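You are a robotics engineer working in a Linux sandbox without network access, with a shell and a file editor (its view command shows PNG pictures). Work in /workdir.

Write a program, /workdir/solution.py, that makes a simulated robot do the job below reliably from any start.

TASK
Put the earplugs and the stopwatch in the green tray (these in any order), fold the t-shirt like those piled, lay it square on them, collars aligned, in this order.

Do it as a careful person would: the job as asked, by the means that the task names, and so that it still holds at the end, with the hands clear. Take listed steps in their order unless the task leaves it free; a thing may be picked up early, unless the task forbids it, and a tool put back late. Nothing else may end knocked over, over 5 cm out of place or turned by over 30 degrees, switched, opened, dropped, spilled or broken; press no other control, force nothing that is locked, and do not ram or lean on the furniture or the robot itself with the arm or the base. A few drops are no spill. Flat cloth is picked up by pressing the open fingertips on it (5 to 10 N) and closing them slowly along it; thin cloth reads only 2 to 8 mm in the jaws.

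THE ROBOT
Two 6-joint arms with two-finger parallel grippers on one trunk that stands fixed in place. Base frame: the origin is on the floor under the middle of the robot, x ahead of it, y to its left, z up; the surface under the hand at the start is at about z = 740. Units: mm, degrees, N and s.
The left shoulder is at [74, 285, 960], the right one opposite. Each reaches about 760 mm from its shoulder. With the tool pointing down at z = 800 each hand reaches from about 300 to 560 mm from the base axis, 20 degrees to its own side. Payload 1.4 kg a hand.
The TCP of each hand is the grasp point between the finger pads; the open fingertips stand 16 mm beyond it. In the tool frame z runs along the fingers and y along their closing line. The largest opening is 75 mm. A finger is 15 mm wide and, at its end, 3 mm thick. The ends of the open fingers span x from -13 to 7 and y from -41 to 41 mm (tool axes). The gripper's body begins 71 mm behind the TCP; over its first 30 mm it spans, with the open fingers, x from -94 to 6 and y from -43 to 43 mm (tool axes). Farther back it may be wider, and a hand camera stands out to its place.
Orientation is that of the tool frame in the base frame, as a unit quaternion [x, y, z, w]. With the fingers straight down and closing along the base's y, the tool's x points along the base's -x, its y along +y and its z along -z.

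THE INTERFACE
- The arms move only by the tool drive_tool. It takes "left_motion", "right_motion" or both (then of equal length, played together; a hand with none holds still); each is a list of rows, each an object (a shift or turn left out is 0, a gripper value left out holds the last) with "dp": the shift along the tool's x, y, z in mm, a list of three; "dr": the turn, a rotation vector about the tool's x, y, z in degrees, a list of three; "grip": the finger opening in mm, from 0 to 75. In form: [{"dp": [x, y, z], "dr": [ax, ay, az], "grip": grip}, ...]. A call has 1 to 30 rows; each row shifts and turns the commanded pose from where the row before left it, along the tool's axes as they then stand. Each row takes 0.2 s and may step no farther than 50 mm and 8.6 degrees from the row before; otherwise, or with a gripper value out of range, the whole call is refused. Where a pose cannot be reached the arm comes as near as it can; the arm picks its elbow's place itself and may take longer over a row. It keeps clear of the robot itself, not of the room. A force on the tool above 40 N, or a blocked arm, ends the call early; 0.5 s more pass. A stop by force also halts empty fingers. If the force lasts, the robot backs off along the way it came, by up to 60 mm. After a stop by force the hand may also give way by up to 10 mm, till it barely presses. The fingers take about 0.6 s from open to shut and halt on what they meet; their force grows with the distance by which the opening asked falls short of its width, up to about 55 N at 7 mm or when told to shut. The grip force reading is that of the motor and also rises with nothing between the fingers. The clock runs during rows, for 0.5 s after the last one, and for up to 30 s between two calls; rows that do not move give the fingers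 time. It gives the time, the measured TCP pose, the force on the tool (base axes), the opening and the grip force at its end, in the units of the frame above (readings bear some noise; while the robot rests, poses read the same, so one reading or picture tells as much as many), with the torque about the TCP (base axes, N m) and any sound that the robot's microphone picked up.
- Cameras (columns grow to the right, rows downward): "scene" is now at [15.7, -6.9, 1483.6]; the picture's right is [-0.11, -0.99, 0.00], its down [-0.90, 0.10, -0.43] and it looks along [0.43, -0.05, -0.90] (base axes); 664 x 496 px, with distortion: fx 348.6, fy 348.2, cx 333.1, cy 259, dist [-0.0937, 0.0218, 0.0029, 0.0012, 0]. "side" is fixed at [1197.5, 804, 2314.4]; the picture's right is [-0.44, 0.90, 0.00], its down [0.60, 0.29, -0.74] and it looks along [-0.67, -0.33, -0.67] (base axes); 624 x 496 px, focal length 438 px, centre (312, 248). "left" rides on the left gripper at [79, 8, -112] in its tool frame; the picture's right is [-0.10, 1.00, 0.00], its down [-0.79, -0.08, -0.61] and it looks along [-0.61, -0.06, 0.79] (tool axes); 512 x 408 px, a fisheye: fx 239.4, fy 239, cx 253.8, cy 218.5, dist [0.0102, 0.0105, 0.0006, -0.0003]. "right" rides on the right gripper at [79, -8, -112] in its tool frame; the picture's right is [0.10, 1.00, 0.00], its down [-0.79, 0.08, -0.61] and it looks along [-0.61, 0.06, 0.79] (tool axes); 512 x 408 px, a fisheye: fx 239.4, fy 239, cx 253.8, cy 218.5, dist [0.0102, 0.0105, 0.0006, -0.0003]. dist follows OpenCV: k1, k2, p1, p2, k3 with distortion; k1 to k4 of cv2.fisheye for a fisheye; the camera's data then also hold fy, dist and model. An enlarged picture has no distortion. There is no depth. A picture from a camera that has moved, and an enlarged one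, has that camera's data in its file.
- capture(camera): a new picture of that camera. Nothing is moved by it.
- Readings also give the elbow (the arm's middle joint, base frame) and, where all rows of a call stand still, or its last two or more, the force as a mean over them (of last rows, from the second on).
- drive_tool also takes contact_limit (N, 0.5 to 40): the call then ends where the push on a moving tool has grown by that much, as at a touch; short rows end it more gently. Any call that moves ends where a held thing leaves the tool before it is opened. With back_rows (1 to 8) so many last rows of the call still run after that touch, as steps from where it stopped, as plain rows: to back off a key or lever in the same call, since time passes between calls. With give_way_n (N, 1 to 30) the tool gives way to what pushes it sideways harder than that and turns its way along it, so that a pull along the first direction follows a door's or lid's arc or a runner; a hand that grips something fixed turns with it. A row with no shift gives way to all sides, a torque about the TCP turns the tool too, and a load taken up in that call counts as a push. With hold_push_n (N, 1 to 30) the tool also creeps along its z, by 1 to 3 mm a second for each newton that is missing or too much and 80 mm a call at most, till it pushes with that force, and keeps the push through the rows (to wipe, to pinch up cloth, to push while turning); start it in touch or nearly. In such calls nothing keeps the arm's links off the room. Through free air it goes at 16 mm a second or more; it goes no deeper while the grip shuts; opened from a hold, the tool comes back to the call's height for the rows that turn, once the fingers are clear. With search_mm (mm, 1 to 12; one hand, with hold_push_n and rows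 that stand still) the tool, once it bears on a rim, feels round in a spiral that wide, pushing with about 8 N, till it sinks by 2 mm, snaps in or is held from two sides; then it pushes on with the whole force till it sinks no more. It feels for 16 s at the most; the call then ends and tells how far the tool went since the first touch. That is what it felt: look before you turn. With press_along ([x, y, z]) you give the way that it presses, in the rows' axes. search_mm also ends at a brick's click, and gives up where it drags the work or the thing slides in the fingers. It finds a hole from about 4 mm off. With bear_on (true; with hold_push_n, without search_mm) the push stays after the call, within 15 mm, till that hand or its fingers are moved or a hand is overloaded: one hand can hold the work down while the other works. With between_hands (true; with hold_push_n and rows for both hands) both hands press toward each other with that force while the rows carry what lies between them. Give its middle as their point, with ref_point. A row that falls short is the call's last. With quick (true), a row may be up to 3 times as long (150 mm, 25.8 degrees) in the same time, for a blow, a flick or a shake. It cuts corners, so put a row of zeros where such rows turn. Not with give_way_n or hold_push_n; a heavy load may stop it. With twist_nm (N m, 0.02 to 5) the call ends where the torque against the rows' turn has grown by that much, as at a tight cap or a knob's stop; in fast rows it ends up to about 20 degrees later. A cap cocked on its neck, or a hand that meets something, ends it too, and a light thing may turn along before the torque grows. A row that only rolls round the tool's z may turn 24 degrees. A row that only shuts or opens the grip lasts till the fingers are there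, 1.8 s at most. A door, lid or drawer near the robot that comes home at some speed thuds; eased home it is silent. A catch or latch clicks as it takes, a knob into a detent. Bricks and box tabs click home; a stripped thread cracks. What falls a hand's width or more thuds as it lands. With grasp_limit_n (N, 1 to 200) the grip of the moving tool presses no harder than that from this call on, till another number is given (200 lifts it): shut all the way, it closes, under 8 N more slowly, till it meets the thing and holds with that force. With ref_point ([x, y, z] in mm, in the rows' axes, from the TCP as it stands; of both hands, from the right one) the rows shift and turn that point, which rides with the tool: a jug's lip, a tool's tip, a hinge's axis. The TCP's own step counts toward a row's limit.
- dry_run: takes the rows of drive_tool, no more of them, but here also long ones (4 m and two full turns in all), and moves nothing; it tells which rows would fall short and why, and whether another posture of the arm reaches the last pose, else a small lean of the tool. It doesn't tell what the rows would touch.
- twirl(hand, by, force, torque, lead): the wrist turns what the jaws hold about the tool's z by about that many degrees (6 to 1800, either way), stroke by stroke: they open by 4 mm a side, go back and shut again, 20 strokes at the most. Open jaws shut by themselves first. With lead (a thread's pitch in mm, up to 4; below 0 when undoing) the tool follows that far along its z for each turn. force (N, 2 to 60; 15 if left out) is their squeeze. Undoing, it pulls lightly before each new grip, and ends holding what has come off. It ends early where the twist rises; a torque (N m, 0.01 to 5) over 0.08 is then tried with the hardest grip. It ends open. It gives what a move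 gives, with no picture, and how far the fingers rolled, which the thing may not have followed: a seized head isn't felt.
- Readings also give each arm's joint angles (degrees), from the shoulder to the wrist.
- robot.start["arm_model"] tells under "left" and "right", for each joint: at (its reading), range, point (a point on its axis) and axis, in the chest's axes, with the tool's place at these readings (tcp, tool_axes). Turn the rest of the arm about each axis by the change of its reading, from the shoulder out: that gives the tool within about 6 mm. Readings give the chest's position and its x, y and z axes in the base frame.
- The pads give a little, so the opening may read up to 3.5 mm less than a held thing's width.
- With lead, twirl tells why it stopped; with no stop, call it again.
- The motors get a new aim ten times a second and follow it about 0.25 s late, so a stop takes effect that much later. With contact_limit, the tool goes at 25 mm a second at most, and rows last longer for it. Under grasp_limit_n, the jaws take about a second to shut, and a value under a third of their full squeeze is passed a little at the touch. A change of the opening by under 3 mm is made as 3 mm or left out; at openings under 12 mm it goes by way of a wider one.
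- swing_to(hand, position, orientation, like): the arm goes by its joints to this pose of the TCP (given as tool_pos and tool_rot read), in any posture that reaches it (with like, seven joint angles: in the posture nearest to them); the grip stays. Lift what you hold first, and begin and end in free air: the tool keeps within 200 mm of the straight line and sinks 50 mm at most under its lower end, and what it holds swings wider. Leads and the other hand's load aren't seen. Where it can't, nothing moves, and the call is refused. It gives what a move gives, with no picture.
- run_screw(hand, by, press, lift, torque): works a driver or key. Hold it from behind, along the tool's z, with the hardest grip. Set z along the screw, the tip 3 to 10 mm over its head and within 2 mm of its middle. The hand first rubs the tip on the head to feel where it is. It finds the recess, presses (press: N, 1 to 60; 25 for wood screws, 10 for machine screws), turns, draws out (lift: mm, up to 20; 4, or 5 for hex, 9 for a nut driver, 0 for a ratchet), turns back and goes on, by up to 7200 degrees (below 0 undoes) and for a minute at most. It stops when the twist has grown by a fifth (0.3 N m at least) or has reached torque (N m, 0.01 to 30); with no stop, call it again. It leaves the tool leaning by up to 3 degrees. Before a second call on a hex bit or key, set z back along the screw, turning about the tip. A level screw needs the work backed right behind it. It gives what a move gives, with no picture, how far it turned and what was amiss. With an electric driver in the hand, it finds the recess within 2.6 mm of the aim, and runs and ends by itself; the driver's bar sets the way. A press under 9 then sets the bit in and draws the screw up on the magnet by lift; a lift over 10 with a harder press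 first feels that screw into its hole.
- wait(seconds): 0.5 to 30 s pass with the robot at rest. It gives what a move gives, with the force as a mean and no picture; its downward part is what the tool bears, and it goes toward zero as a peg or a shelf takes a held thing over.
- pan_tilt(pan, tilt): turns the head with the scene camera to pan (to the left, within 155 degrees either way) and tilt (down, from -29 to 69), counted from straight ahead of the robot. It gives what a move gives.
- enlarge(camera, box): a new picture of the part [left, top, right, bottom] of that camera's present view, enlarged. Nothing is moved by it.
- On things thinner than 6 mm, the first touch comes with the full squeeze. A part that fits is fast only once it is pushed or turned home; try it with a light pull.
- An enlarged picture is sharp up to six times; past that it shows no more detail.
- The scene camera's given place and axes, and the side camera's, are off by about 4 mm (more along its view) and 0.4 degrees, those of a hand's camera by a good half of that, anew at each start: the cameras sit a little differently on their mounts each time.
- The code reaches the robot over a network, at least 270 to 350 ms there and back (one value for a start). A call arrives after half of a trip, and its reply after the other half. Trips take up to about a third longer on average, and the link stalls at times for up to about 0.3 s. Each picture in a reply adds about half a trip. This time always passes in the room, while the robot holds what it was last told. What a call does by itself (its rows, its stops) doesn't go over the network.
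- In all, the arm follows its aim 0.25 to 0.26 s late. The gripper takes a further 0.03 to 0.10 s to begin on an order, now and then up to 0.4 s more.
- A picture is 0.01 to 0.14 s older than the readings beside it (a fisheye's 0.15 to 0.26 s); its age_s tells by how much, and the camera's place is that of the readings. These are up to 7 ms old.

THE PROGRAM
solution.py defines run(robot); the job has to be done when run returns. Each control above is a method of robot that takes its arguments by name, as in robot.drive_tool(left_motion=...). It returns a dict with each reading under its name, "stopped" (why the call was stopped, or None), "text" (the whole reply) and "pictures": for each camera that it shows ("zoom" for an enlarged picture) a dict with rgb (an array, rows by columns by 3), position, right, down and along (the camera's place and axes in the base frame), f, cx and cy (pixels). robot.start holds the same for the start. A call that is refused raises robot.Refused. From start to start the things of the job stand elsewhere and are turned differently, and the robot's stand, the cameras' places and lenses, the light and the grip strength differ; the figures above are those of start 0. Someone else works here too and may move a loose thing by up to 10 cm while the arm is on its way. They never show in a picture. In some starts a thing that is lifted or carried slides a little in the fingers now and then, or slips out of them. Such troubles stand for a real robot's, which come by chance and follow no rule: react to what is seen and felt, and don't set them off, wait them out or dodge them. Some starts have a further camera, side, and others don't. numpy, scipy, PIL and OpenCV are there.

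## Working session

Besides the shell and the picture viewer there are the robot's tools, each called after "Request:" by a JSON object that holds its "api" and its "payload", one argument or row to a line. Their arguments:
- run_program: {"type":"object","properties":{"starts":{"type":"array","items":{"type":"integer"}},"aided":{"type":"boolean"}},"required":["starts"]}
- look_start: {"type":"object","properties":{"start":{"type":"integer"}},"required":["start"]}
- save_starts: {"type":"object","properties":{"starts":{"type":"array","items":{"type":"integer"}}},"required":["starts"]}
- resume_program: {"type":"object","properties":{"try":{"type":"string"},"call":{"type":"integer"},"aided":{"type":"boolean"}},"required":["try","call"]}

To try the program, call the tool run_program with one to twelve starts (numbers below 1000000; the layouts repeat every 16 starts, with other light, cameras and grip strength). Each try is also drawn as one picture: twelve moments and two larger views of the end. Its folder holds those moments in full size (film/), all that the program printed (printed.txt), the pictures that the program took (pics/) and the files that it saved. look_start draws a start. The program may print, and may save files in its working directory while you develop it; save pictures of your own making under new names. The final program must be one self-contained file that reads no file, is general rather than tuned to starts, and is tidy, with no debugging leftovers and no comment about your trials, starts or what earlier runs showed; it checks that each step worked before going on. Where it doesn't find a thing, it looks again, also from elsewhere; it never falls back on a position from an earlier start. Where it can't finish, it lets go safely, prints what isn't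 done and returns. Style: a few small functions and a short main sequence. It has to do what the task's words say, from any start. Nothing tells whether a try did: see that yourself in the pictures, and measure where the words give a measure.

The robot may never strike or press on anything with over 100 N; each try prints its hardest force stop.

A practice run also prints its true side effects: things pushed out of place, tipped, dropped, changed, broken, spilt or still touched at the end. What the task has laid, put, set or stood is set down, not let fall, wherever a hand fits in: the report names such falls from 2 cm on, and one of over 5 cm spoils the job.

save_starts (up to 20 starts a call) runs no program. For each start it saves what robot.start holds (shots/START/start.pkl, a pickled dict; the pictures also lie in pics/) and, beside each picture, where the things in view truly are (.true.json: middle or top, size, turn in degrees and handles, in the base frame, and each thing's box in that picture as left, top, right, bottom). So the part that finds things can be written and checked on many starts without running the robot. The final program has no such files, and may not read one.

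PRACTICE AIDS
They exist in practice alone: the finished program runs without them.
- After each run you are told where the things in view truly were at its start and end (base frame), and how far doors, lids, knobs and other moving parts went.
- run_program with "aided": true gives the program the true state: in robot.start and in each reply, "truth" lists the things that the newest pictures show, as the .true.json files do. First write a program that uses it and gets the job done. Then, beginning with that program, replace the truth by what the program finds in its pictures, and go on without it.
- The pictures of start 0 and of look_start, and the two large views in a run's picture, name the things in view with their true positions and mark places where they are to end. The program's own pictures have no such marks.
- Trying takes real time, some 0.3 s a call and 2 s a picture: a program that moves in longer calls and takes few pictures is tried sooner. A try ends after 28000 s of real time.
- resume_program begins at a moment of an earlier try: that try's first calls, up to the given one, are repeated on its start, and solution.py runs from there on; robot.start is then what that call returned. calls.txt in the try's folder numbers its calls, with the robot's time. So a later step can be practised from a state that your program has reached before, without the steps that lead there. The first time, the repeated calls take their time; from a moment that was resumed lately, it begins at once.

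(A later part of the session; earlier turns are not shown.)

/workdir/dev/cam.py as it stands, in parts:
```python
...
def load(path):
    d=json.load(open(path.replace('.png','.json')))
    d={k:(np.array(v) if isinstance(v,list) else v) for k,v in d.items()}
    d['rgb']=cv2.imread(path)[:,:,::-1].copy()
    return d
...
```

```bash
cd /workdir/dev; cat f/4_cloth.py; cat f/9_debug.py
```

```text
# ---------------------------------------------------------------- handling cloth

HALF_WIDTH = 101  # from the shirt's middle line to each lengthwise fold


def stances(held, outs, yaws, opening):
    """Orientations with level fingertips and well bent elbows that face about yaws, or else close along outs."""
    twist, lean = (grid.ravel() for grid in np.meshgrid(np.arange(-180., 180, 4), np.arange(-60., 61, 2)))
    askew = abs(twist if yaws else (twist + 90) % 180 - 90)
    rots, beside = {}, None
    for hand in 2 * list(held):
        options = tool((yaws[hand] if yaws else heading(outs[hand]) - 90) + twist, lean)
        q, price = strain(hand, held[hand] + outs[hand] * opening / 4, options, sink=28, beside=beside)
        best = np.argmin(price + np.hypot(3 * askew, lean) + .05 * abs(q[:, 5]) + 1.5 * np.maximum(55 - q[:, 2], 0))
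        rots[hand], beside = options[best], q[best] if len(held) == 2 else None
    return rots


def pinch(arms, outline, held, outs, opening, yaws=None, sweep=0, stack=0, least=1):
    """Pinches an edge: one fingertip presses on held, the other comes in from the side outs. Gives the hands' errors.

    The inner fingertip stands higher by stack and stays in place if sweep is 1; a full grip reads at least least.
    """
    hands, rots = list(held), stances(held, outs, yaws, opening)
    spots = {h: held[h] + outs[h] * opening / 2 for h in hands}
    arms.travel(postures({h: spots[h] + UP * 90 for h in hands}, rots), grip=opening)
    errors = {h: hand_error(arms, h, outline, CLOTH + 11) * .7 if stack else hand_error(arms, h, outline) for h in hands}
    touch = {h: spots[h] - errors[h][:3] + UP * (1 + 9 * abs(rots[h][2, 0]) + stack / 3) for h in hands}
    for h in hands:
        beside = solve(other(h), touch[other(h)], rots[other(h)]) if len(hands) == 2 else None
        rots[h] = nearest(h, touch[h], turn(-.7 * errors[h][3:]) @ rots[h], opening=opening, sink=28, margin=3, beside=beside)

    def at(h, z, gap=opening):
        tilt = turn(left_of(outs[h]), np.degrees(np.arcsin(stack / max(gap, 22))))
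        return solve(h, touch[h] + UP * z - outs[h] * sweep * (opening - gap) / 2, tilt @ rots[h])

    def pressed(force, gap=opening, roll=0):
        return {h: landed[h] + at(h, 0, gap) + bearing(h, at(h, 0, gap), force) + [0, 0, 0, 0, 0, roll] for h in hands}

    for tries_left in (2, 1, 0):
        arms.go({**{h: at(h, 28 + stack) for h in hands}, 'step': 30, 'grip': opening})
        arms.go({**{h: arms.steered(h, at(h, 16 + stack)) for h in hands}, 'rows': 2})
        landed = {h: arms.steered(h, at(h, -3)) - at(h, 0) for h in hands}
        if not arms.go(*[{**pressed(force), 'rows': 2} for force in (0, 3, 8)], {'rows': 1}) and tries_left:
            continue
        gaps = [*np.linspace(opening, 13, int(opening / 7) + 1)[1:], 0, 0, 0]
        if not arms.go(*[{**pressed(8, max(gap - 4, 6), .3 * (-1) ** i), 'grip': gap} for i, gap in enumerate(gaps)]):
            arms.go({**pressed(3, 6), 'grip': 0, 'rows': 4})
        weak = [h for h in hands if arms.gap(h) < least]
        if not weak or not tries_left:
            break
        arms.go(*[{**{h: arms.steered(h, at(h, 4, gap)) for h in hands}, 'grip': gap, 'rows': 2} for gap in (16, opening / 2, opening)])
        for h in weak:
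            touch[h] = touch[h] - outs[h] * 6
    if not holds(arms, hands):
        raise Unfinished('cannot pinch the cloth')
    return {h: errors[h][:3] for h in hands}


def holds(arms, hands):
    return all(arms.gap(hand) > .6 for hand in hands)


def release(arms, aways, opening=35, rise=10):
    """Opens the fingers on the laid cloth, draws each hand off along its way and lifts it."""
    tips = {h: arms.pose(h)[0] for h in aways}
    off = arms.path({h: [tips[h] + UP * rise + away, tips[h] + 1.3 * away + UP * 90] for h, away in aways.items()}, opening=opening)
    arms.go({**{h: arms.aim[h] + [0, 0, 0, 0, 0, .5] for h in aways}, 'grip': 16, 'rows': 2}, {**off[0], 'grip': opening, 'step': 18}, off[1])


def arc(start, end, height, count=8):
    t = np.radians(np.linspace(0, 180, count + 1)[1:])[:, None]
    return start + (end - start) * (1 - np.cos(t)) / 2 + UP * height * np.sin(t)


def abreast(way, across, errors):
    """The ways of two hands that go on either side of a middle way."""
    return {h: np.array(way) + side * np.array(across) - errors[h] for h, side in SIDES.items()}


def lay_back(arms, ways):
    """After a lost grip: goes back down the ways and lets go."""
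    arms.follow({h: way[::-1] for h, way in ways.items()}, step=25)
    release(arms, {h: side * Y * 12 for h, side in SIDES.items()})
    arms.park(SIDES)


# ---------------------------------------------------------------- folding

def draw_near(arms, outline, flat):
    """Draws the shirt by its hem toward the robot, so that the hands reach the collar."""
    v = left_of(flat.u)
    outs = {h: side * v for h, side in SIDES.items()}
    held = {h: rim(outline, flat.u, outs[h], flat.hem @ flat.u + 52) - outs[h] * 22 for h in SIDES}
    errors = pinch(arms, outline, held, outs, 40, dict.fromkeys(SIDES, heading(flat.u)))
    middle, across = (held['left'] + held['right']) / 2, (held['left'] - held['right']) / 2 + 20 * v
    arms.follow(abreast([middle + UP * 12, middle + UP * 14 - flat.u * (flat.hem[0] - PLATE_FRONT - 21)], across, errors), step=20)
    release(arms, {h: outs[h] * 10 for h in SIDES})
    arms.park(SIDES)


def fold_sleeve(arms, hand, outline, flat):
    """Turns one side of the shirt over onto its back, by the cuff."""
    side = SIDES[hand]
    w = side * left_of(flat.u)
    out, cuff = unit(heading(w) + 28 * side), extreme(GRID[outline], .26 * flat.u + w)
    held = cuff + side * left_of(out) * 24 - out * 24
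    error = pinch(arms, with_hem(outline, flat), {hand: held}, {hand: out}, 40)[hand]
    flap = (held - cuff) @ w + flat.span - HALF_WIDTH
    way = arc(held + out * 20, held - w * (2 * flap - 5) + flat.u * 11 + UP * 18, .52 * flap - 9)
    arms.follow({hand: way - error}, end={hand: turn(UP, -45 * side) @ arms.pose(hand)[1]})
    release(arms, {hand: 0 * w}, rise=25)
    arms.park([hand])


def fold_corner(arms, hand, outline, flat, corner, line):
    """Turns in a corner of the hem that hasn't come along with the sleeve."""
    u = flat.u
    w = SIDES[hand] * left_of(u)
    held = rim(outline, u, w, max(corner @ u + 14, np.array([PLATE_FRONT + 64, corner[1], 0]) @ u)) - w * 22
    error = pinch(arms, with_hem(outline, flat), {hand: held}, {hand: w}, 40)[hand]
    end = at_z(u * max(flat.hem @ u + 30, np.array([PLATE_FRONT + 62, flat.hem[1], 0]) @ u) + w * (line - 63), CLOTH + 18)
    arms.follow({hand: arc(held + w * 20, end, 45, 6) - error})
    release(arms, {hand: 0 * w}, rise=25)
    arms.park([hand])


def fold_side(arms, hand, outline, flat, pile):
    """Folds one side in, till its edge is straight. Gives the new outline."""
    u = flat.u
    w = SIDES[hand] * left_of(u)
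    for _ in range(4):
        points = GRID[outline]
        line = np.median([rim(outline, u, w, flat.hem @ u + along) @ w for along in range(280, 460, 20)])
        corner = extreme(points[points @ u[:2] < flat.hem @ u + 170], w)
        if line - flat.hem @ w > HALF_WIDTH + 55:
            fold_sleeve(arms, hand, outline, flat)
        elif corner @ w - line > 22:
            fold_corner(arms, hand, outline, flat, corner, line)
        else:
            break
        outline = find_shirt(arms, pile)
    return outline


def fold_collar(arms, outline, pile):
    """Lifts the strip by its shoulders and turns it over, so that the collar lands on the hem."""
    top, u, _ = long_axis(outline, X, .1, .88)
    v, yaw, down = left_of(u), heading(u), 33
    outs = {h: unit(yaw + side * 55) for h, side in SIDES.items()}
    held = {h: rim(outline, u, side * v, top @ u - down) - side * v * 24 for h, side in SIDES.items()}
    errors = pinch(arms, outline, held, outs, 46, {h: yaw - side * 35 for h, side in SIDES.items()}, sweep=.8)
    middle, across = (held['left'] + held['right']) / 2, v * ((held['left'] - held['right']) @ v / 2 + 4)
    flap, high = SHIRT_LENGTH / 2 - down + 7, 88

    def inward(twist, lean, toward):
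        return {h: leaning(yaw - side * twist, lean, yaw - side * toward) for h, side in SIDES.items()}

    def lying():
        seen = np.any(cloth_patches(arms.look(*SHIRT_PLACE), pile, CLOTH + 2), 0)
        return seen, -end_line(seen, middle, -u)

    def over(places):
        hinge = at_z(u * (max(hem, PLATE_FRONT + 51) + down - 15 + flap) + v * (middle @ v + shift))
        return abreast([hinge + u * x + UP * z for x, z in places], across, {h: .6 * errors[h] for h in SIDES})

    up = abreast([middle + u * x + UP * z for x, z in ((5, 20), (25, 70), (45, 125))], across, errors)
    arms.follow(up, end=inward(65, 55, 60), step=30)
    if not holds(arms, SIDES):
        return lay_back(arms, up)
    seen, hem = lying()
    shift = np.clip(np.mean([rim(seen, u, side * v, hem + 40) @ v for side in (1, -1)]) - middle @ v, -28, 28)
    slope = np.arcsin(high / flap)
    arms.follow(over([(130, 85), (80, 75), (30, 72), (-20, 75)]), end=inward(105, 62, 90), step=30)
    arms.follow(over([(-70, 85), (-115, high + 2), (-155, high + 8), (-flap * np.cos(slope), high + 8)]), end=inward(112, 46, 100), step=30)
    slid = np.clip(hem - lying()[1], 0, 50)
    hem -= slid
    slopes = slope * np.array([1.1 if slid > 8 else .9, .66, .33, 0])
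    arms.follow(over([(-flap * np.cos(t), max(24, 8 + flap * np.sin(t))) for t in slopes]), end=inward(112, 46, 100), step=25)
    release(arms, {h: side * v * 12 - u * 18 for h, side in SIDES.items()}, 36, 5)
    arms.park(SIDES)


def fold_shirt(arms, pile):
    """Folds the face-down shirt: both sides onto its back, then in half."""
    outline = find_shirt(arms, pile)
    flat = flat_frame(outline)
    if flat.hem[0] > PLATE_FRONT + 41:
        draw_near(arms, outline, flat)
        outline = find_shirt(arms, pile)
        flat = flat_frame(outline)
    for hand in SIDES:
        outline = fold_side(arms, hand, outline, flat, pile)
    if long_axis(outline, X, .1, .88)[2] > pile.width + 70:
        raise Unfinished('the sides do not stay folded')
    for _ in range(3):
        fold_collar(arms, outline, pile)
        outline = find_shirt(arms, pile)
        if np.ptp(GRID[outline] @ flat.u[:2]) < .75 * SHIRT_LENGTH:
            return
    raise Unfinished('the shirt does not stay folded in half')


# ---------------------------------------------------------------- laying it on the pile

def folded(arms, pile):
    """The folded shirt's outline and box. Its print lies toward the fold, away from the collar."""
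    def spot(pic):
        patch = next(iter(cloth_patches(pic, pile, CLOTH + 11)), None)
        printed = None if patch is None else morph(solid(patch), cv2.MORPH_ERODE, 8) & ~patch
        if printed is not None and printed.sum() > 50:
            return solid(patch), packet(solid(patch), heading(GRID[solid(patch)].mean(0) - GRID[printed].mean(0)))

    return search(arms, 'front of the folded t-shirt', spot, SHIRT_PLACE)


def swing_round(arms, outline, shirt):
    """Tows the folded shirt by its fold through a half circle, so that its collar points away from the robot."""
    u, lead, radius, last = -shirt.u, 150, 45, 205
    v = left_of(u)
    held = rim(outline, v, u, shirt.middle @ v) - u * 36
    error = pinch(arms, outline, {'left': held}, {'left': u}, 50, {'left': heading(u) - 100}, sweep=.7, stack=4)['left']
    axle = held - u * lead
    lane = np.clip(OBSTACLES[TRAY.name][0][1] - 375, axle[1], max(axle[1], 70))
    entry = at_z([PLATE_FRONT + 124 + lead, lane])
    poses = [(axle + (entry - axle) * share, heading(u)) for share in (0, .5, 1)]
    poses += [(entry + v * radius + unit(t - 90) * radius, t) for t in np.linspace(heading(u), last, 10)[1:]]
    poses += [(poses[-1][0] + unit(float(last)) * 30 + Y * 10, last)]
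    way = [p + unit(float(t)) * lead + UP * 8 - error for p, t in poses]
    likes = [leaning(min(t - 95, heading(tip - BASE['left']) + 106), np.clip((distance(tip, BASE['left']) - 420) / 5, 0, 35),
                     heading(tip - BASE['left'])) for tip, (_, t) in zip(way, poses)]
    arms.follow({'left': way}, likes={'left': likes}, step=25)
    release(arms, {'left': -X * 5}, 40, 20)
    arms.park(['left'])


def carry(arms, outline, shirt, pile):
    """Takes both halves at the sides near the collar, lets the shirt hang, and lays it on the pile fold first."""
    u, v, to, last = shirt.u, left_of(shirt.u), pile.u, left_of(pile.u)
    outs = {h: side * v for h, side in SIDES.items()}
    rims = {h: rim(outline, u, outs[h], shirt.middle @ u + shirt.length / 2 - 64) for h in SIDES}
    bite = np.clip(((rims['left'] - rims['right']) @ v - 114) / 2, 44, 62)
    held = {h: rims[h] - outs[h] * bite for h in SIDES}
    errors = pinch(arms, outline, held, outs, bite + 12, dict.fromkeys(SIDES, heading(u)), sweep=1, stack=5, least=5.6)
    middle, half = (held['left'] + held['right']) / 2, (held['left'] - held['right']) @ v / 2 + 6
    hang = (middle - shirt.middle) @ u + shirt.length / 2
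    end = pile.middle + to * (hang - shirt.length / 2 + 8) + last * ((middle - shirt.middle) @ v) / 2

    def within_reach(way, across, trust):
        ways = abreast(way, across, {h: trust * errors[h] for h in SIDES})
        back = np.maximum(np.linalg.norm(ways['left'] - BASE['left'], axis=1) - REACH, 0)[:, None] * [-1 / 3, 1, 0]
        return {'left': ways['left'] + back + UP * 12, 'right': ways['right'] + back}

    def outward(pitch, left, right):
        return {h: turn(UP, heading(to)) @ turn(X, roll) @ tool(0, pitch) for h, roll in (('left', -left), ('right', right))}

    lift = [middle - u * hang * x + UP * (hang * z + 20) for x, z in ((0, 0), (.12, .3), (.3, .58), (.5, .85), (.6, 1.2))]
    arms.follow(abreast(lift, v * half, errors), step=40)
    if not holds(arms, SIDES):
        return lay_back(arms, abreast(lift, v * half, errors))
    above = end - to * (hang - 5) + UP * (hang + 25)
    above += to * max(0, PLATE_FRONT + 28 + half * abs(last[0]) - above[0])
    shares = np.array([.15, .3, .45, .6, .8, .97, 1])
    over = [lift[-1] + (above - lift[-1]) * [share ** 3, share, share] + UP * 30 * (share < 1) for share in shares]
    across = half * unit(heading(v) + (heading(to) - heading(u)) * np.minimum(1, 1.5 * shares))
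    arms.go(*arms.path(within_reach(over, across, .7), end=outward(10, 35, 12), step=30), {'rows': 3})
    lay = [end - to * hang * x + UP * (hang * z + 20) for x, z in ((.88, .88), (.74, .76), (.55, .6), (.36, .41), (.17, .2), (0, 0))]
    arms.follow(within_reach(lay, half * last, .5), end=outward(25, 45, 25), step=30)
    release(arms, {'left': last * 30}, 34, 4 + 14 * abs(arms.pose('left')[1][2, 1]))
    release(arms, {'right': -last * 30}, 40, 4)
    arms.park(SIDES)


def lay_on_pile(arms, pile):
    """Turns the folded shirt the way the piled ones lie, lays it on them and checks how it has landed."""
    for _ in range(4):
        outline, shirt = folded(arms, pile)
        if abs(heading(shirt.u)) > 125:
            swing_round(arms, outline, shirt)
            continue
        pile = find_pile(arms)
        carry(arms, outline, shirt, pile)
        if not any(patch.sum() * CELL ** 2 > 20000 for patch in cloth_patches(arms.look(*SHIRT_PLACE), pile, CLOTH + 2)):
            break
    else:
        raise Unfinished('the shirt is still on the table')
    pic = arms.look(pile.middle, (200, 200))
    seen = patches(solid(blue(plan(pic, PILE_TOP + 14))) & solid(blue(plan(pic, CLOTH + 12))), 20000)
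    top = seen and packet(seen[0], heading(pile.u))
    if not top or distance(top.middle, pile.middle) > 25 or top.length > pile.length + 25 or top.width > pile.width + 40:
        raise Unfinished('the shirt does not lie square on the pile')


STEPS = (('put the earplugs and the stopwatch in the tray', stow_things),
         ('fold the t-shirt', fold_shirt),
         ('lay it square on the pile', lay_on_pile))


def run(robot):
    arms, to_do = Arms(robot), list(STEPS)
    try:
        arms.clear_view()
        pile = find_pile(arms)
        while to_do:
            to_do[0][1](arms, pile)
            to_do.pop(0)
    except (Unfinished, robot.Refused) as trouble:
        print(f'Stopped: {trouble}. Not done: {"; ".join(name for name, _ in to_do)}.')
        arms.let_go()


# ======== practice only
import json, sys, traceback
LOG = []
def tell(m):
    z = m[:, 2]
    return 'y%.0f l%.0f t%.0f' % (np.degrees(np.arctan2(-m[0, 1], m[1, 1])), np.degrees(np.arccos(-z[2].clip(-1, 1))), heading(z))
def ints(v): return ','.join(str(int(round(x))) for x in np.ravel(v))
def wrap(owner, name, after=None, before=None):
    get, put = (owner.get, owner.__setitem__) if isinstance(owner, dict) else (lambda n: getattr(owner, n), lambda n, f: setattr(owner, n, f))
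    old = get(name)
    def new(*a, **k):
        if before: before(*a, **k)
        r = old(*a, **k)
        if after: after(r, *a, **k)
        return r
    put(name, new)
def callers():
    return '<'.join([f.name for f in traceback.extract_stack()[::-1] if f.name not in ('new', 'callers', 'went', 'go', 'follow', '<genexpr>', '<lambda>')][:2])
def went(ok, a, *stations, **k):
    if not ok: print('STOP', callers(), str(a.last['stopped'])[:90], 'reach' * ('out of reach' in a.last['text']), end=' | ')
    if a.last.get('sound') or a.last.get('sounds') or 'thud' in a.last['text']: print('SOUND', callers(), end=' ')
    for h in SIDES:
        if any(h in s for s in stations):
            LOG.append(dict(tag=callers(), h=h, t=a.last['time_s'], aim=a.aim[h].tolist(), q=a.joints(h).tolist(), F=a.last[h + '_force'], gap=a.gap(h), grip=a.last[h + '_grasp_force']))
    json.dump(LOG, open('log.json', 'w'))
wrap(Arms, 'go', went)
G = globals()
def located(r, pic, thing, near=None, unsure=.1):
    if unsure > 1: print('see', r and ints(r.foot - near) + ('' if thing is EARPLUGS else '/%.0f' % r.yaw), end=' ')
def took(r, a, hand, thing, spot, goal):
    print('|', hand[0], thing.name[:4], ints(spot.foot[:2]), r and ints(r[0][1:]) + '>' + ints(r[1][1:]), 'gap', a.gap(hand), end=' ')
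    if r: print('off', ints((a.pose(hand)[0] - hold_pose(hand, thing, *r[0])[0]) @ turn(UP, heading(r[0].foot - BASE[hand]))), end=' ')
def put(r, a, hand, hold, grip):
    print('put', ints(hold.foot), 'off', ints(a.pose(hand)[0] - held_pose(hand, hold, grip)[0]), 'F', ints(a.last[hand + '_force'][2]))
wrap(G, 'locate', located); wrap(G, 'take', took); wrap(G, 'set_down', put)
wrap(G, 'bring', lambda r, a, hand, *x: r or print('LOST', a.gap(hand)))
wrap(G, 'hand_error', lambda r, *x: r.any() or print('NOREG', end=' '))
wrap(G, 'pinch', lambda r, a, *x, **k: print(callers().split('<')[0][5:], *[a.gap(h) for h in r], end=' '))
wrap(G, 'release', before=lambda a, aways, *x, **k: [print('end', h[0], a.gap(h), end=' ') for h in aways if a.gap(h) < 2])
wrap(G, 'fold_collar', before=lambda a, outline, pile: print('strip', ints(long_axis(outline, X, .1, .88)[2]), end=' '))
wrap(G, 'packet', lambda r, *x: print('\npacket', ints([*r.middle[:2], heading(r.u), r.length, r.width]), end=' '))
wrap(G, 'find_pile', lambda r, *x: print('pile', ints([*r.middle[:2], heading(r.u), r.width]), end=' '))
_run = run
def run(robot):
    try:
        _run(robot)
    except Exception:
        print('Error', traceback.format_exc()[-500:])
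```

```bash
cd /workdir/dev; cat ov.py; cat mont.py; cat lg.py; ls -d /workdir/*/ ; ls /workdir/tries | tail -15; d=$(ls -d /workdir/tries/021*46*); cat $d/printed.txt; ls $d/pics | grep png | tr '\n' ' '
```

```text
"""overlay fits: ov.py RUN thing cols size s:n,n ..."""
import sys, importlib.util, numpy as np, cv2, glob, time
from cam import load
from mont import mont
sp = importlib.util.spec_from_file_location('sol', '/workdir/solution.py'); m = importlib.util.module_from_spec(sp); sp.loader.exec_module(m)
def show(f, thing):
    pic = load(f); m.DEBUG = []; t = time.time(); hand = 'zoom' not in f
    r = m.locate(pic, thing, np.zeros(3) if False else None, .999 if not hand else 0.9999 * 1) if False else LOC(pic, thing, None, 5 if hand else .1)
    im = pic['rgb'][:, :, ::-1].copy(); txt = 'None'
    if m.DEBUG:
        spot, match, border, cov = m.DEBUG[-1] if r else m.DEBUG[0]
        c = m.project(pic, spot.foot + m.UP * thing.height / 2); R = max(30, np.ptp(m.project(pic, thing.body + spot.foot), axis=0).max() * .9); k = 200 / R
        im = cv2.warpAffine(im, np.array([[k, 0, 250 - k * c[0]], [0, k, 200 - k * c[1]]]), (500, 400), flags=cv2.INTER_CUBIC)
        T = lambda p: ((p - c) * k + [250, 200]).astype(np.int32)
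        for b in T(border): cv2.circle(im, tuple(map(int, b)), 1, (255, 0, 0), -1)
        for sh in (thing.body, thing.lid):
            if sh is not None: cv2.polylines(im, [cv2.convexHull(T(m.project(pic, sh @ m.turn(m.UP, spot.yaw).T + spot.foot)))], True, (0, 255, 0), 1)
        txt = ('' if r else 'NO ') + m.ints(spot.foot) + ' %.0f %.2f %.2f' % (spot.yaw, match, cov)
    return im, txt, r, time.time() - t
LOC = [c.cell_contents for c in m.locate.__closure__ if callable(c.cell_contents) and getattr(c.cell_contents, '__name__', '') == 'locate'][0]
if __name__ == '__main__':
    run, thing, cols, w = sys.argv[1], getattr(m, sys.argv[2]), int(sys.argv[3]), int(sys.argv[4]); ims, L = [], []
    for a in sys.argv[5:]:
        s, ns = a.split(':')
        for n in ns.split(','):
            im, txt, r, t = show(glob.glob(f'/workdir/runs/{run}_start{s}/pics/{int(n):03d}_*.png')[0], thing); ims.append(im); L.append(f'{s}:{n} {txt}')
    print(t); mont(ims, cols, w, L)
import sys, cv2, numpy as np, glob
def mont(ims, cols, w, labels=None, out='/workdir/view/a.png'):
    h = int(w * .8); T = []
    for i, im in enumerate(ims):
        k = min(w / im.shape[1], h / im.shape[0]); im = cv2.resize(im, None, fx=k, fy=k, interpolation=cv2.INTER_AREA if k < 1 else cv2.INTER_CUBIC)
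        t = np.zeros((h, w, 3), np.uint8); t[:im.shape[0], :im.shape[1]] = im[:h, :w]
        if labels: cv2.putText(t, labels[i], (3, 14), 0, .5, (0, 0, 255), 1)
        T.append(t)
    while len(T) % cols: T.append(T[0] * 0)
    cv2.imwrite(out, np.vstack([np.hstack(T[i:i + cols]) for i in range(0, len(T), cols)]))
if __name__ == '__main__':
    run, cols, w = sys.argv[1], int(sys.argv[2]), int(sys.argv[3]); ims, L = [], []
    for a in sys.argv[4:]:
        s, ns = a.split(':')
        for n in ns.split(','):
            f = glob.glob(f'/workdir/runs/{run}_start{s}/pics/{int(n):03d}_*.png')[0]; ims.append(cv2.imread(f)); L.append(f'{s}:{n}')
    mont(ims, cols, w, L)
import sys, json, importlib.util, numpy as np
sp = importlib.util.spec_from_file_location('sol', '/workdir/solution.py'); m = importlib.util.module_from_spec(sp); sp.loader.exec_module(m)
run, s, t0, t1 = sys.argv[1], sys.argv[2], float(sys.argv[3]), float(sys.argv[4])
for e in json.load(open(f'/workdir/runs/{run}_start{s}/log.json')):
    if t0 <= e['t'] <= t1:
        a, ra, _ = m.forward(e['h'], np.array(e['aim'])); p, r, _ = m.forward(e['h'], np.array(e['q']))
        print('%5.1f' % e['t'], e['tag'][:22].ljust(22), e['h'][0], 'aim', m.ints(a), 'at', m.ints(p), m.tell(r[0]), 'q', m.ints(e['q']), 'F', m.ints(e['F']), 'gap', e['gap'], e['grip'])
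/workdir/dev/
/workdir/pics/
/workdir/runs/
/workdir/shots/
/workdir/start0/
/workdir/view/ls: cannot access '/workdir/tries': No such file or directory
ls: cannot access '/workdir/tries/021*46*': No such file or directory
cat: /printed.txt: No such file or directory
ls: cannot access '/pics': No such file or directory
```

```bash
cd /workdir/dev; d=/workdir/runs/021_start46; cat $d/printed.txt; echo; ls $d/pics | grep png | tr '\n' ' '; python lg.py 021 46 140 175
```

```text
pile 296,-398,0,203 see 13,-15,-1 see -3,0,1 | r earp 529,-561 0,24>0,24 gap 47.3 off -2,-1,-4 put 245,151,740 off -1,0,2 F 12
see 6,-7,0 see -2,1,0 | l earp 252,123 -4,0>-4,0 gap 48.0 off -1,0,-1 put 461,320,743 off -1,1,-2 F 7
see 15,-9,-2/-49 see -3,1,-2/-51 | r stop 530,-397 -40,10>0,10 gap 49.9 off 2,-1,1 put 245,151,740 off 0,1,4 F 10
STOP withdraw<move stopped in row 2 (right hand): the force on the tool passed its limit at 40 N (the reading  | see 8,-16,2/65 see -2,2,1/64 STOP settle<take None reach | | l stop 254,128 None gap 75.0 sleeve 3.7 corner 3.3 sleeve 2.9 strip 197 collar 3.7 3.3 
packet 391,-87,-177,244,212 NOREG _round 4.6 
packet 350,-59,-20,229,214 pile 296,-398,0,203  9.5 6.6 
packet 299,-395,2,228,199 
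000_left.png 000_right.png 000_scene.png 000_side.png 004_scene.png 005_zoom.png 006_zoom.png 007_zoom.png 008_zoom.png 009_zoom.png 010_zoom.png 012_zoom.png 013_zoom.png 014_zoom.png 015_zoom.png 016_zoom.png 019_right.png 022_right.png 039_zoom.png 040_zoom.png 041_zoom.png 042_zoom.png 043_zoom.png 046_left.png 048_left.png 055_left.png 064_zoom.png 065_zoom.png 066_zoom.png 067_zoom.png 068_zoom.png 069_zoom.png 071_zoom.png 072_zoom.png 073_zoom.png 076_right.png 078_right.png 094_zoom.png 095_zoom.png 096_zoom.png 097_zoom.png 098_zoom.png 101_left.png 103_left.png 113_zoom.png 114_zoom.png 115_zoom.png 116_zoom.png 117_zoom.png 119_left.png 129_zoom.png 132_left.png 147_zoom.png 149_right.png 158_zoom.png 161_left.png 162_right.png 168_zoom.png 172_zoom.png 177_zoom.png 178_zoom.png 180_left.png 191_zoom.png 192_zoom.png 193_zoom.png 195_left.png 196_right.png 210_zoom.png 211_zoom.png 143.3 travel<park            r aim 220,-620,930 at 218,-626,923 y-60 l1 t-147 q -63,30,63,88,-1,-4 F 3,-4,1 gap 65.6 0.2
153.0 travel<take            l aim 253,126,830 at 247,135,820 y-109 l13 t-116 q -41,5,120,52,-12,67 F 3,-2,0 gap 75.0 0.1
155.9 settle<take            l aim 271,101,780 at 255,112,772 y-115 l8 t-118 q -47,17,119,42,-8,69 F -2,2,0 gap 75.0 0.1
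158.9 settle<take            l aim 253,118,755 at 253,118,755 y-115 l11 t-118 q -45,19,122,36,-10,70 F -1,0,2 gap 75.0 0.0
160.6 settle<take            l aim 264,107,747 at 252,119,747 y-115 l12 t-124 q -44,21,121,36,-12,71 F -5,4,9 gap 74.8 0.0
162.3 settle<take            l aim 275,97,760 at 253,118,748 y-115 l12 t-123 q -44,21,121,36,-12,71 F -4,0,2 gap 74.8 0.1
163.9 settle<take            l aim 280,91,762 at 268,103,750 y-115 l13 t-104 q -44,21,121,32,-12,71 F 0,0,-1 gap 75.0 0.4
165.6 withdraw<move          l aim 268,103,750 at 269,103,750 y-115 l14 t-104 q -44,21,121,32,-12,71 F -1,0,1 gap 75.0 0.0
167.9 withdraw<move          l aim 271,101,864 at 270,103,850 y-115 l14 t-104 q -43,5,111,56,-12,71 F -1,-1,-1 gap 75.0 0.0
173.2 travel<park            l aim 250,550,930 at 254,550,921 y49 l0 t-66 q 52,19,78,83,0,3 F -2,-3,-1 gap 75.0 0.1
```

```bash
cd /workdir/dev; python ov.py 021 STOPWATCH 3 400 46:96,97,101,103,115,116; cp /workdir/view/a.png /workdir/view/b.png; python mont.py 021 3 420 46:94,96,101,103,113,115; grep -n "" /workdir/runs/021_start46/calls.txt | sed -n 98,114p | cut -c1-250
```

```text
0.2778017520904541
98:98 183.4 s drive_tool
99:99 184.7 s drive_tool
100:100 187.0 s drive_tool
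101:101 189.5 s drive_tool
102:102 193.8 s drive_tool
103:103 196.4 s drive_tool
104:104 202.4 s drive_tool
105:105 202.8 s enlarge
106:106 206.9 s drive_tool
107:107 207.2 s capture
108:108 208.9 s drive_tool
109:109 210.2 s drive_tool
110:110 212.6 s drive_tool
111:111 215.1 s drive_tool
112:112 217.2 s drive_tool
113:113 218.5 s drive_tool
114:114 219.8 s drive_tool
```

View /workdir/view/b.png

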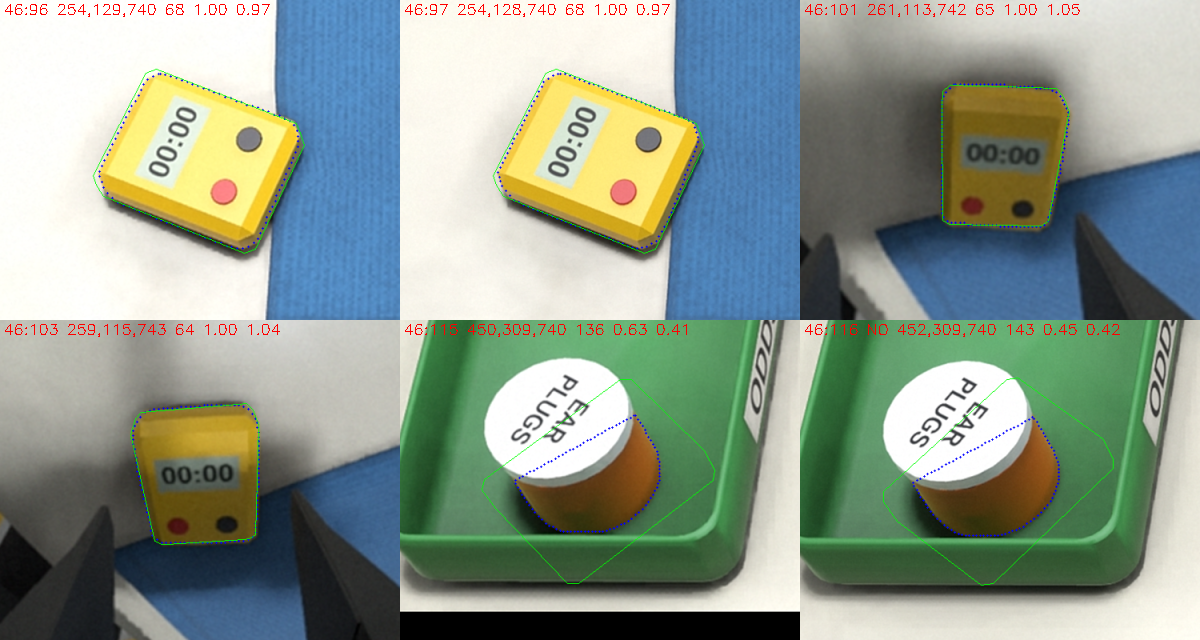

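View /workdir/view/a.png

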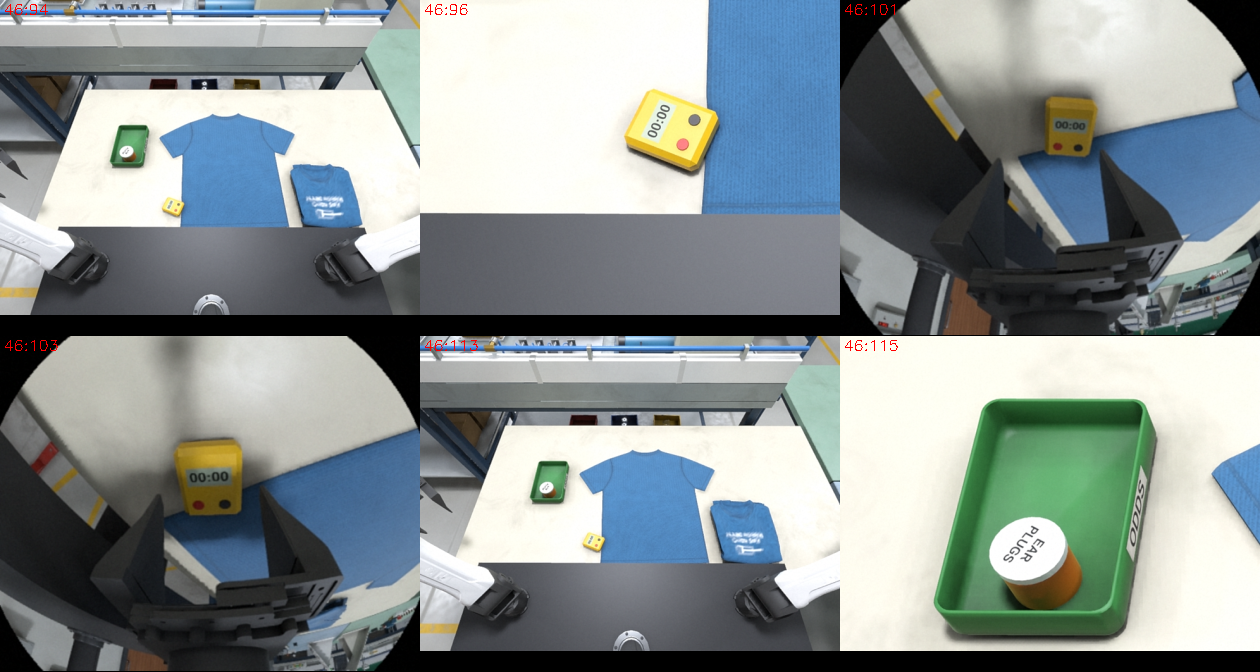

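```bash
cd /workdir/dev; python ov.py 021 EARPLUGS 3 400 45:75,77,80; cp /workdir/view/a.png /workdir/view/b.png; python ov.py 021 STOPWATCH 4 320 36:79,81,85,87,89 43:77,79; for s in 45 36 43; do cat /workdir/runs/021_start$s/printed.txt | head -8; echo; done; python - <<'E'
import json, numpy as np
for e in json.load(open('/workdir/runs/021_start46/log.json')):
    if 150<e['t']<166: print(e['t'], np.round(np.array(e['aim'])-e['q'],1), np.round(e['q'],1))
E
```

```text
0.36388731002807617
0.40755558013916016
pile 327,-460,-1,206 see -5,-3,-7/87 see 0,2,0/87 | r stop 549,-470 -72,26>0,26 gap 49.8 off 1,0,2 put 246,150,740 off -4,-4,-2 F 9
see 4,4,-1/64 see 0,0,0/63 | l stop 238,138 -76,36>0,36 gap 49.4 off -1,0,-1 put 536,321,744 off 1,-1,-1 F 8
see -40,-1,-11 see 44,-2,9 see 1,4,-1 | r earp 771,-373 0,58>8,58 gap 53.0 off 0,2,-1 put 246,151,740 off 2,11,9 F 5
see 2,5,0 see -1,0,2 | l earp 236,155 0,-2>0,-2 gap 48.0 off -3,0,-3 put 458,319,747 off 0,0,-2 F 8
sleeve 2.9 sleeve 2.7 strip 198 collar 3.0 3.8 
packet 411,-91,-178,241,217 STOP pinch<swing_round stopped in row 5 (left hand): the force on the tool passed its limit at 40 N (the readings  | _round 4.6 
packet 341,-66,-14,233,213 pile 327,-460,-1,206  7.8 9.4 
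packet 330,-461,3,227,200 
pile 307,-379,5,203 see -7,1,-2 see 1,-1,-2 | r earp 573,-489 0,22>0,22 gap 48.3 off 3,0,-1 put 250,206,740 off 2,2,1 F 6
see -1,-8,-2 see -1,1,1 | l earp 244,230 0,-2>-8,-2 gap 47.6 off -1,0,-1 put 466,371,742 off -1,0,1 F 8
see -6,-5,-17/-85 see 31,47,5/-87 see -8,3,4/-87 see 6,-8,-7/-87 see 0,0,1/-86 | r stop 548,-403 -76,32>0,32 gap 50.0 off -5,-2,5 put 250,206,740 off 0,-6,-10 F 3
see 4,-3,-6/68 see -2,1,2/67 | l stop 236,210 96,8>-8,8 gap 49.7 off 11,1,1 put 543,371,744 off -3,-2,0 F 7
sleeve 3.8 sleeve 3.8 strip 180 collar 2.8 3.8 
packet 423,-40,174,229,210 NOREG _round 3.5 
packet 353,-3,-15,226,208 pile 307,-379,5,203  8.0 9.4 
packet 309,-383,6,229,206 
pile 346,-313,-5,200 see 1,4,-8 see 3,-3,2 | r earp 553,-326 64,48>0,48 gap 48.6 off 1,0,-2 put 300,307,740 off 0,-2,-6 F 4
see -3,-7,1 see -1,1,2 | l earp 287,309 0,6>-20,8 gap 48.2 off -4,0,-2 put 516,468,744 off -1,0,4 F 10
see 5,-14,-19/-74 see 0,-4,3/-82 | r stop 557,-455 -64,48>0,48 gap 51.1 off 3,0,0 put 300,307,740 off 0,-2,-9 F 3
see 3,-2,-6/74 see 1,2,0/74 | l stop 288,308 72,26>-20,26 gap 49.3 off -5,1,-1 put 591,468,743 off -4,-2,-5 F 6
near 4.0 4.3 sleeve 4.0 sleeve 4.0 strip 194 collar 4.0 4.0 
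packet 420,85,179,234,216 _round 4.3 
packet 331,123,0,225,216 pile 346,-313,-5,200  8.6 9.0 
packet 344,-320,0,225,211 
153.0 [-0.1 -1.  -1.6  0.8 -0.8  0.6] [-41.1   4.7 119.7  52.2 -12.2  67.1]
155.9 [-0.2  0.4 -3.   0.8  1.3  0.7] [-46.5  17.  118.6  41.7  -8.   68.5]
158.9 [0. 0. 0. 0. 0. 0.] [-44.6  18.8 121.8  36.4 -10.2  70.5]
160.6 [ 0.2  0.7 -1.2 -2.2 -0.4  0.4] [-43.6  20.7 121.5  35.7 -11.7  71.1]
162.3 [-0.6 -1.5 -1.4 -3.3  1.  -1.1] [-43.7  20.5 121.4  35.8 -11.5  71. ]
163.9 [-0.7 -1.8 -1.1 -0.7  1.2 -1.3] [-43.7  20.6 120.8  32.  -11.5  70.9]
165.6 [-0.2  0.  -0.2  0.5  0.2  0.1] [-43.6  20.5 121.   31.5 -11.7  70.8]
```

View /workdir/view/b.png

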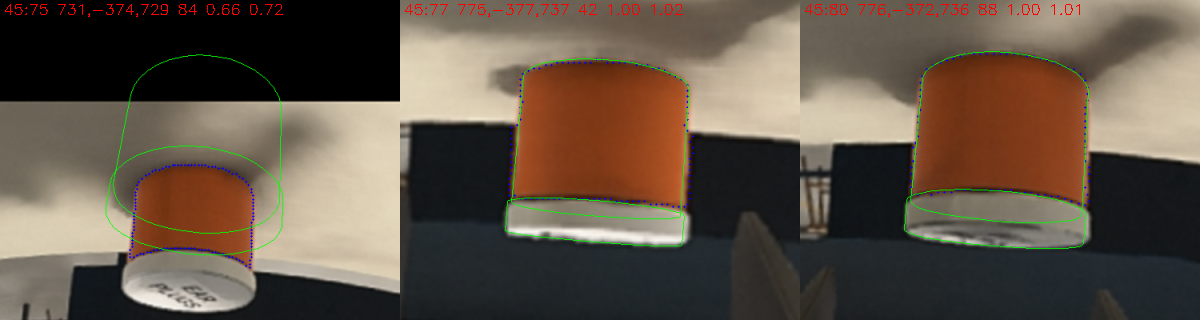

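View /workdir/view/a.png

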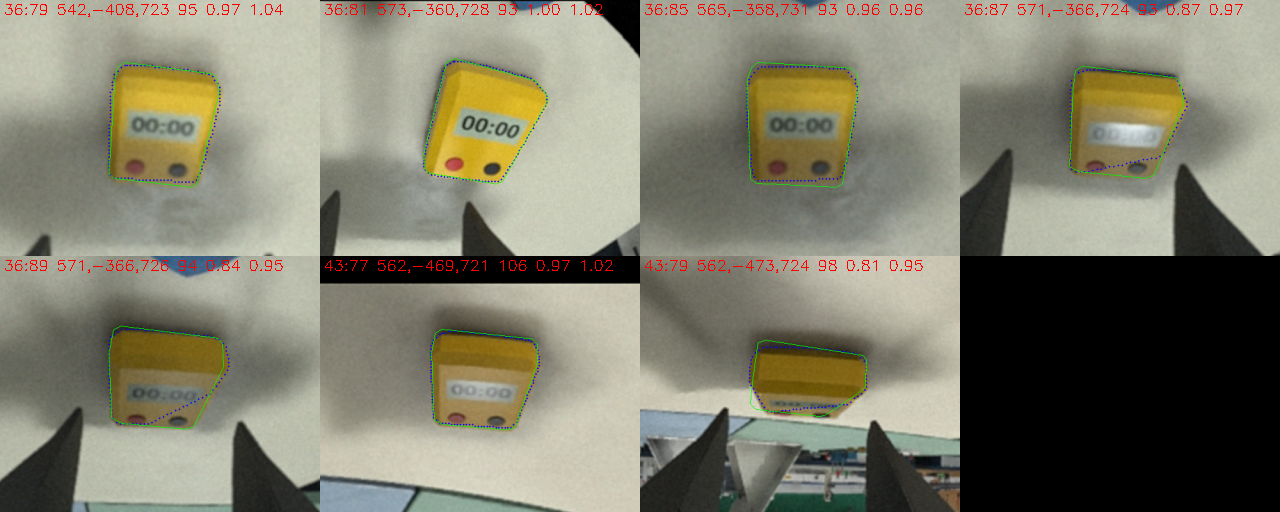

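```bash
cd /workdir/dev; d=/workdir/runs/021_start34; cat $d/printed.txt; echo; ls $d/pics | grep png | tail -14 | tr '\n' ' '; ls $d/film; N=$(ls $d/pics | grep png | tail -12 | cut -c1-3 | tr '\n' ',' | sed 's/,$//'); python mont.py 021 4 400 34:$N
```

```text
pile 327,-431,-8,203 see -5,0,-7/27 see -7,-2,6/28 | r stop 557,-484 48,18>0,18 gap 49.4 off 6,-3,2 put 261,154,740 off -1,-1,2 F 8
STOP withdraw<move stopped in row 2 (right hand): the force on the tool passed its limit at 40 N (the reading  | see -13,6,0/67 see 2,-2,-1/67 | l stop 275,144 -76,10>-4,10 gap 49.7 off -3,0,-3 put 543,322,745 off -5,1,-3 F 6
see -8,0,4 see -1,2,0 | r earp 692,-496 0,50>0,50 gap 48.5 off -1,1,0 put 261,154,740 off 3,10,6 F 8
see -10,8,2 see 1,0,1 | l earp 278,154 0,2>-4,2 gap 48.5 off 0,0,0 put 467,321,744 off 0,1,14 F 16
sleeve 3.4 sleeve 2.6 strip 183 collar 2.9 4.1 
packet 424,-103,-176,232,202 _round 3.8 
packet 343,-87,-24,231,200 pile 327,-431,-8,203  5.0 8.9 
packet 327,-435,-8,224,210 
148_left.png 149_right.png 155_zoom.png 159_zoom.png 164_zoom.png 165_zoom.png 167_left.png 178_zoom.png 179_zoom.png 180_zoom.png 182_left.png 183_right.png 208_zoom.png 209_zoom.png 00_0s.png
01_20s.png
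02_50s.png
03_71s.png
04_95s.png
05_113s.png
06_147s.png
07_180s.png
08_218s.png
09_258s.png
10_326s.png
11_373s.png
```

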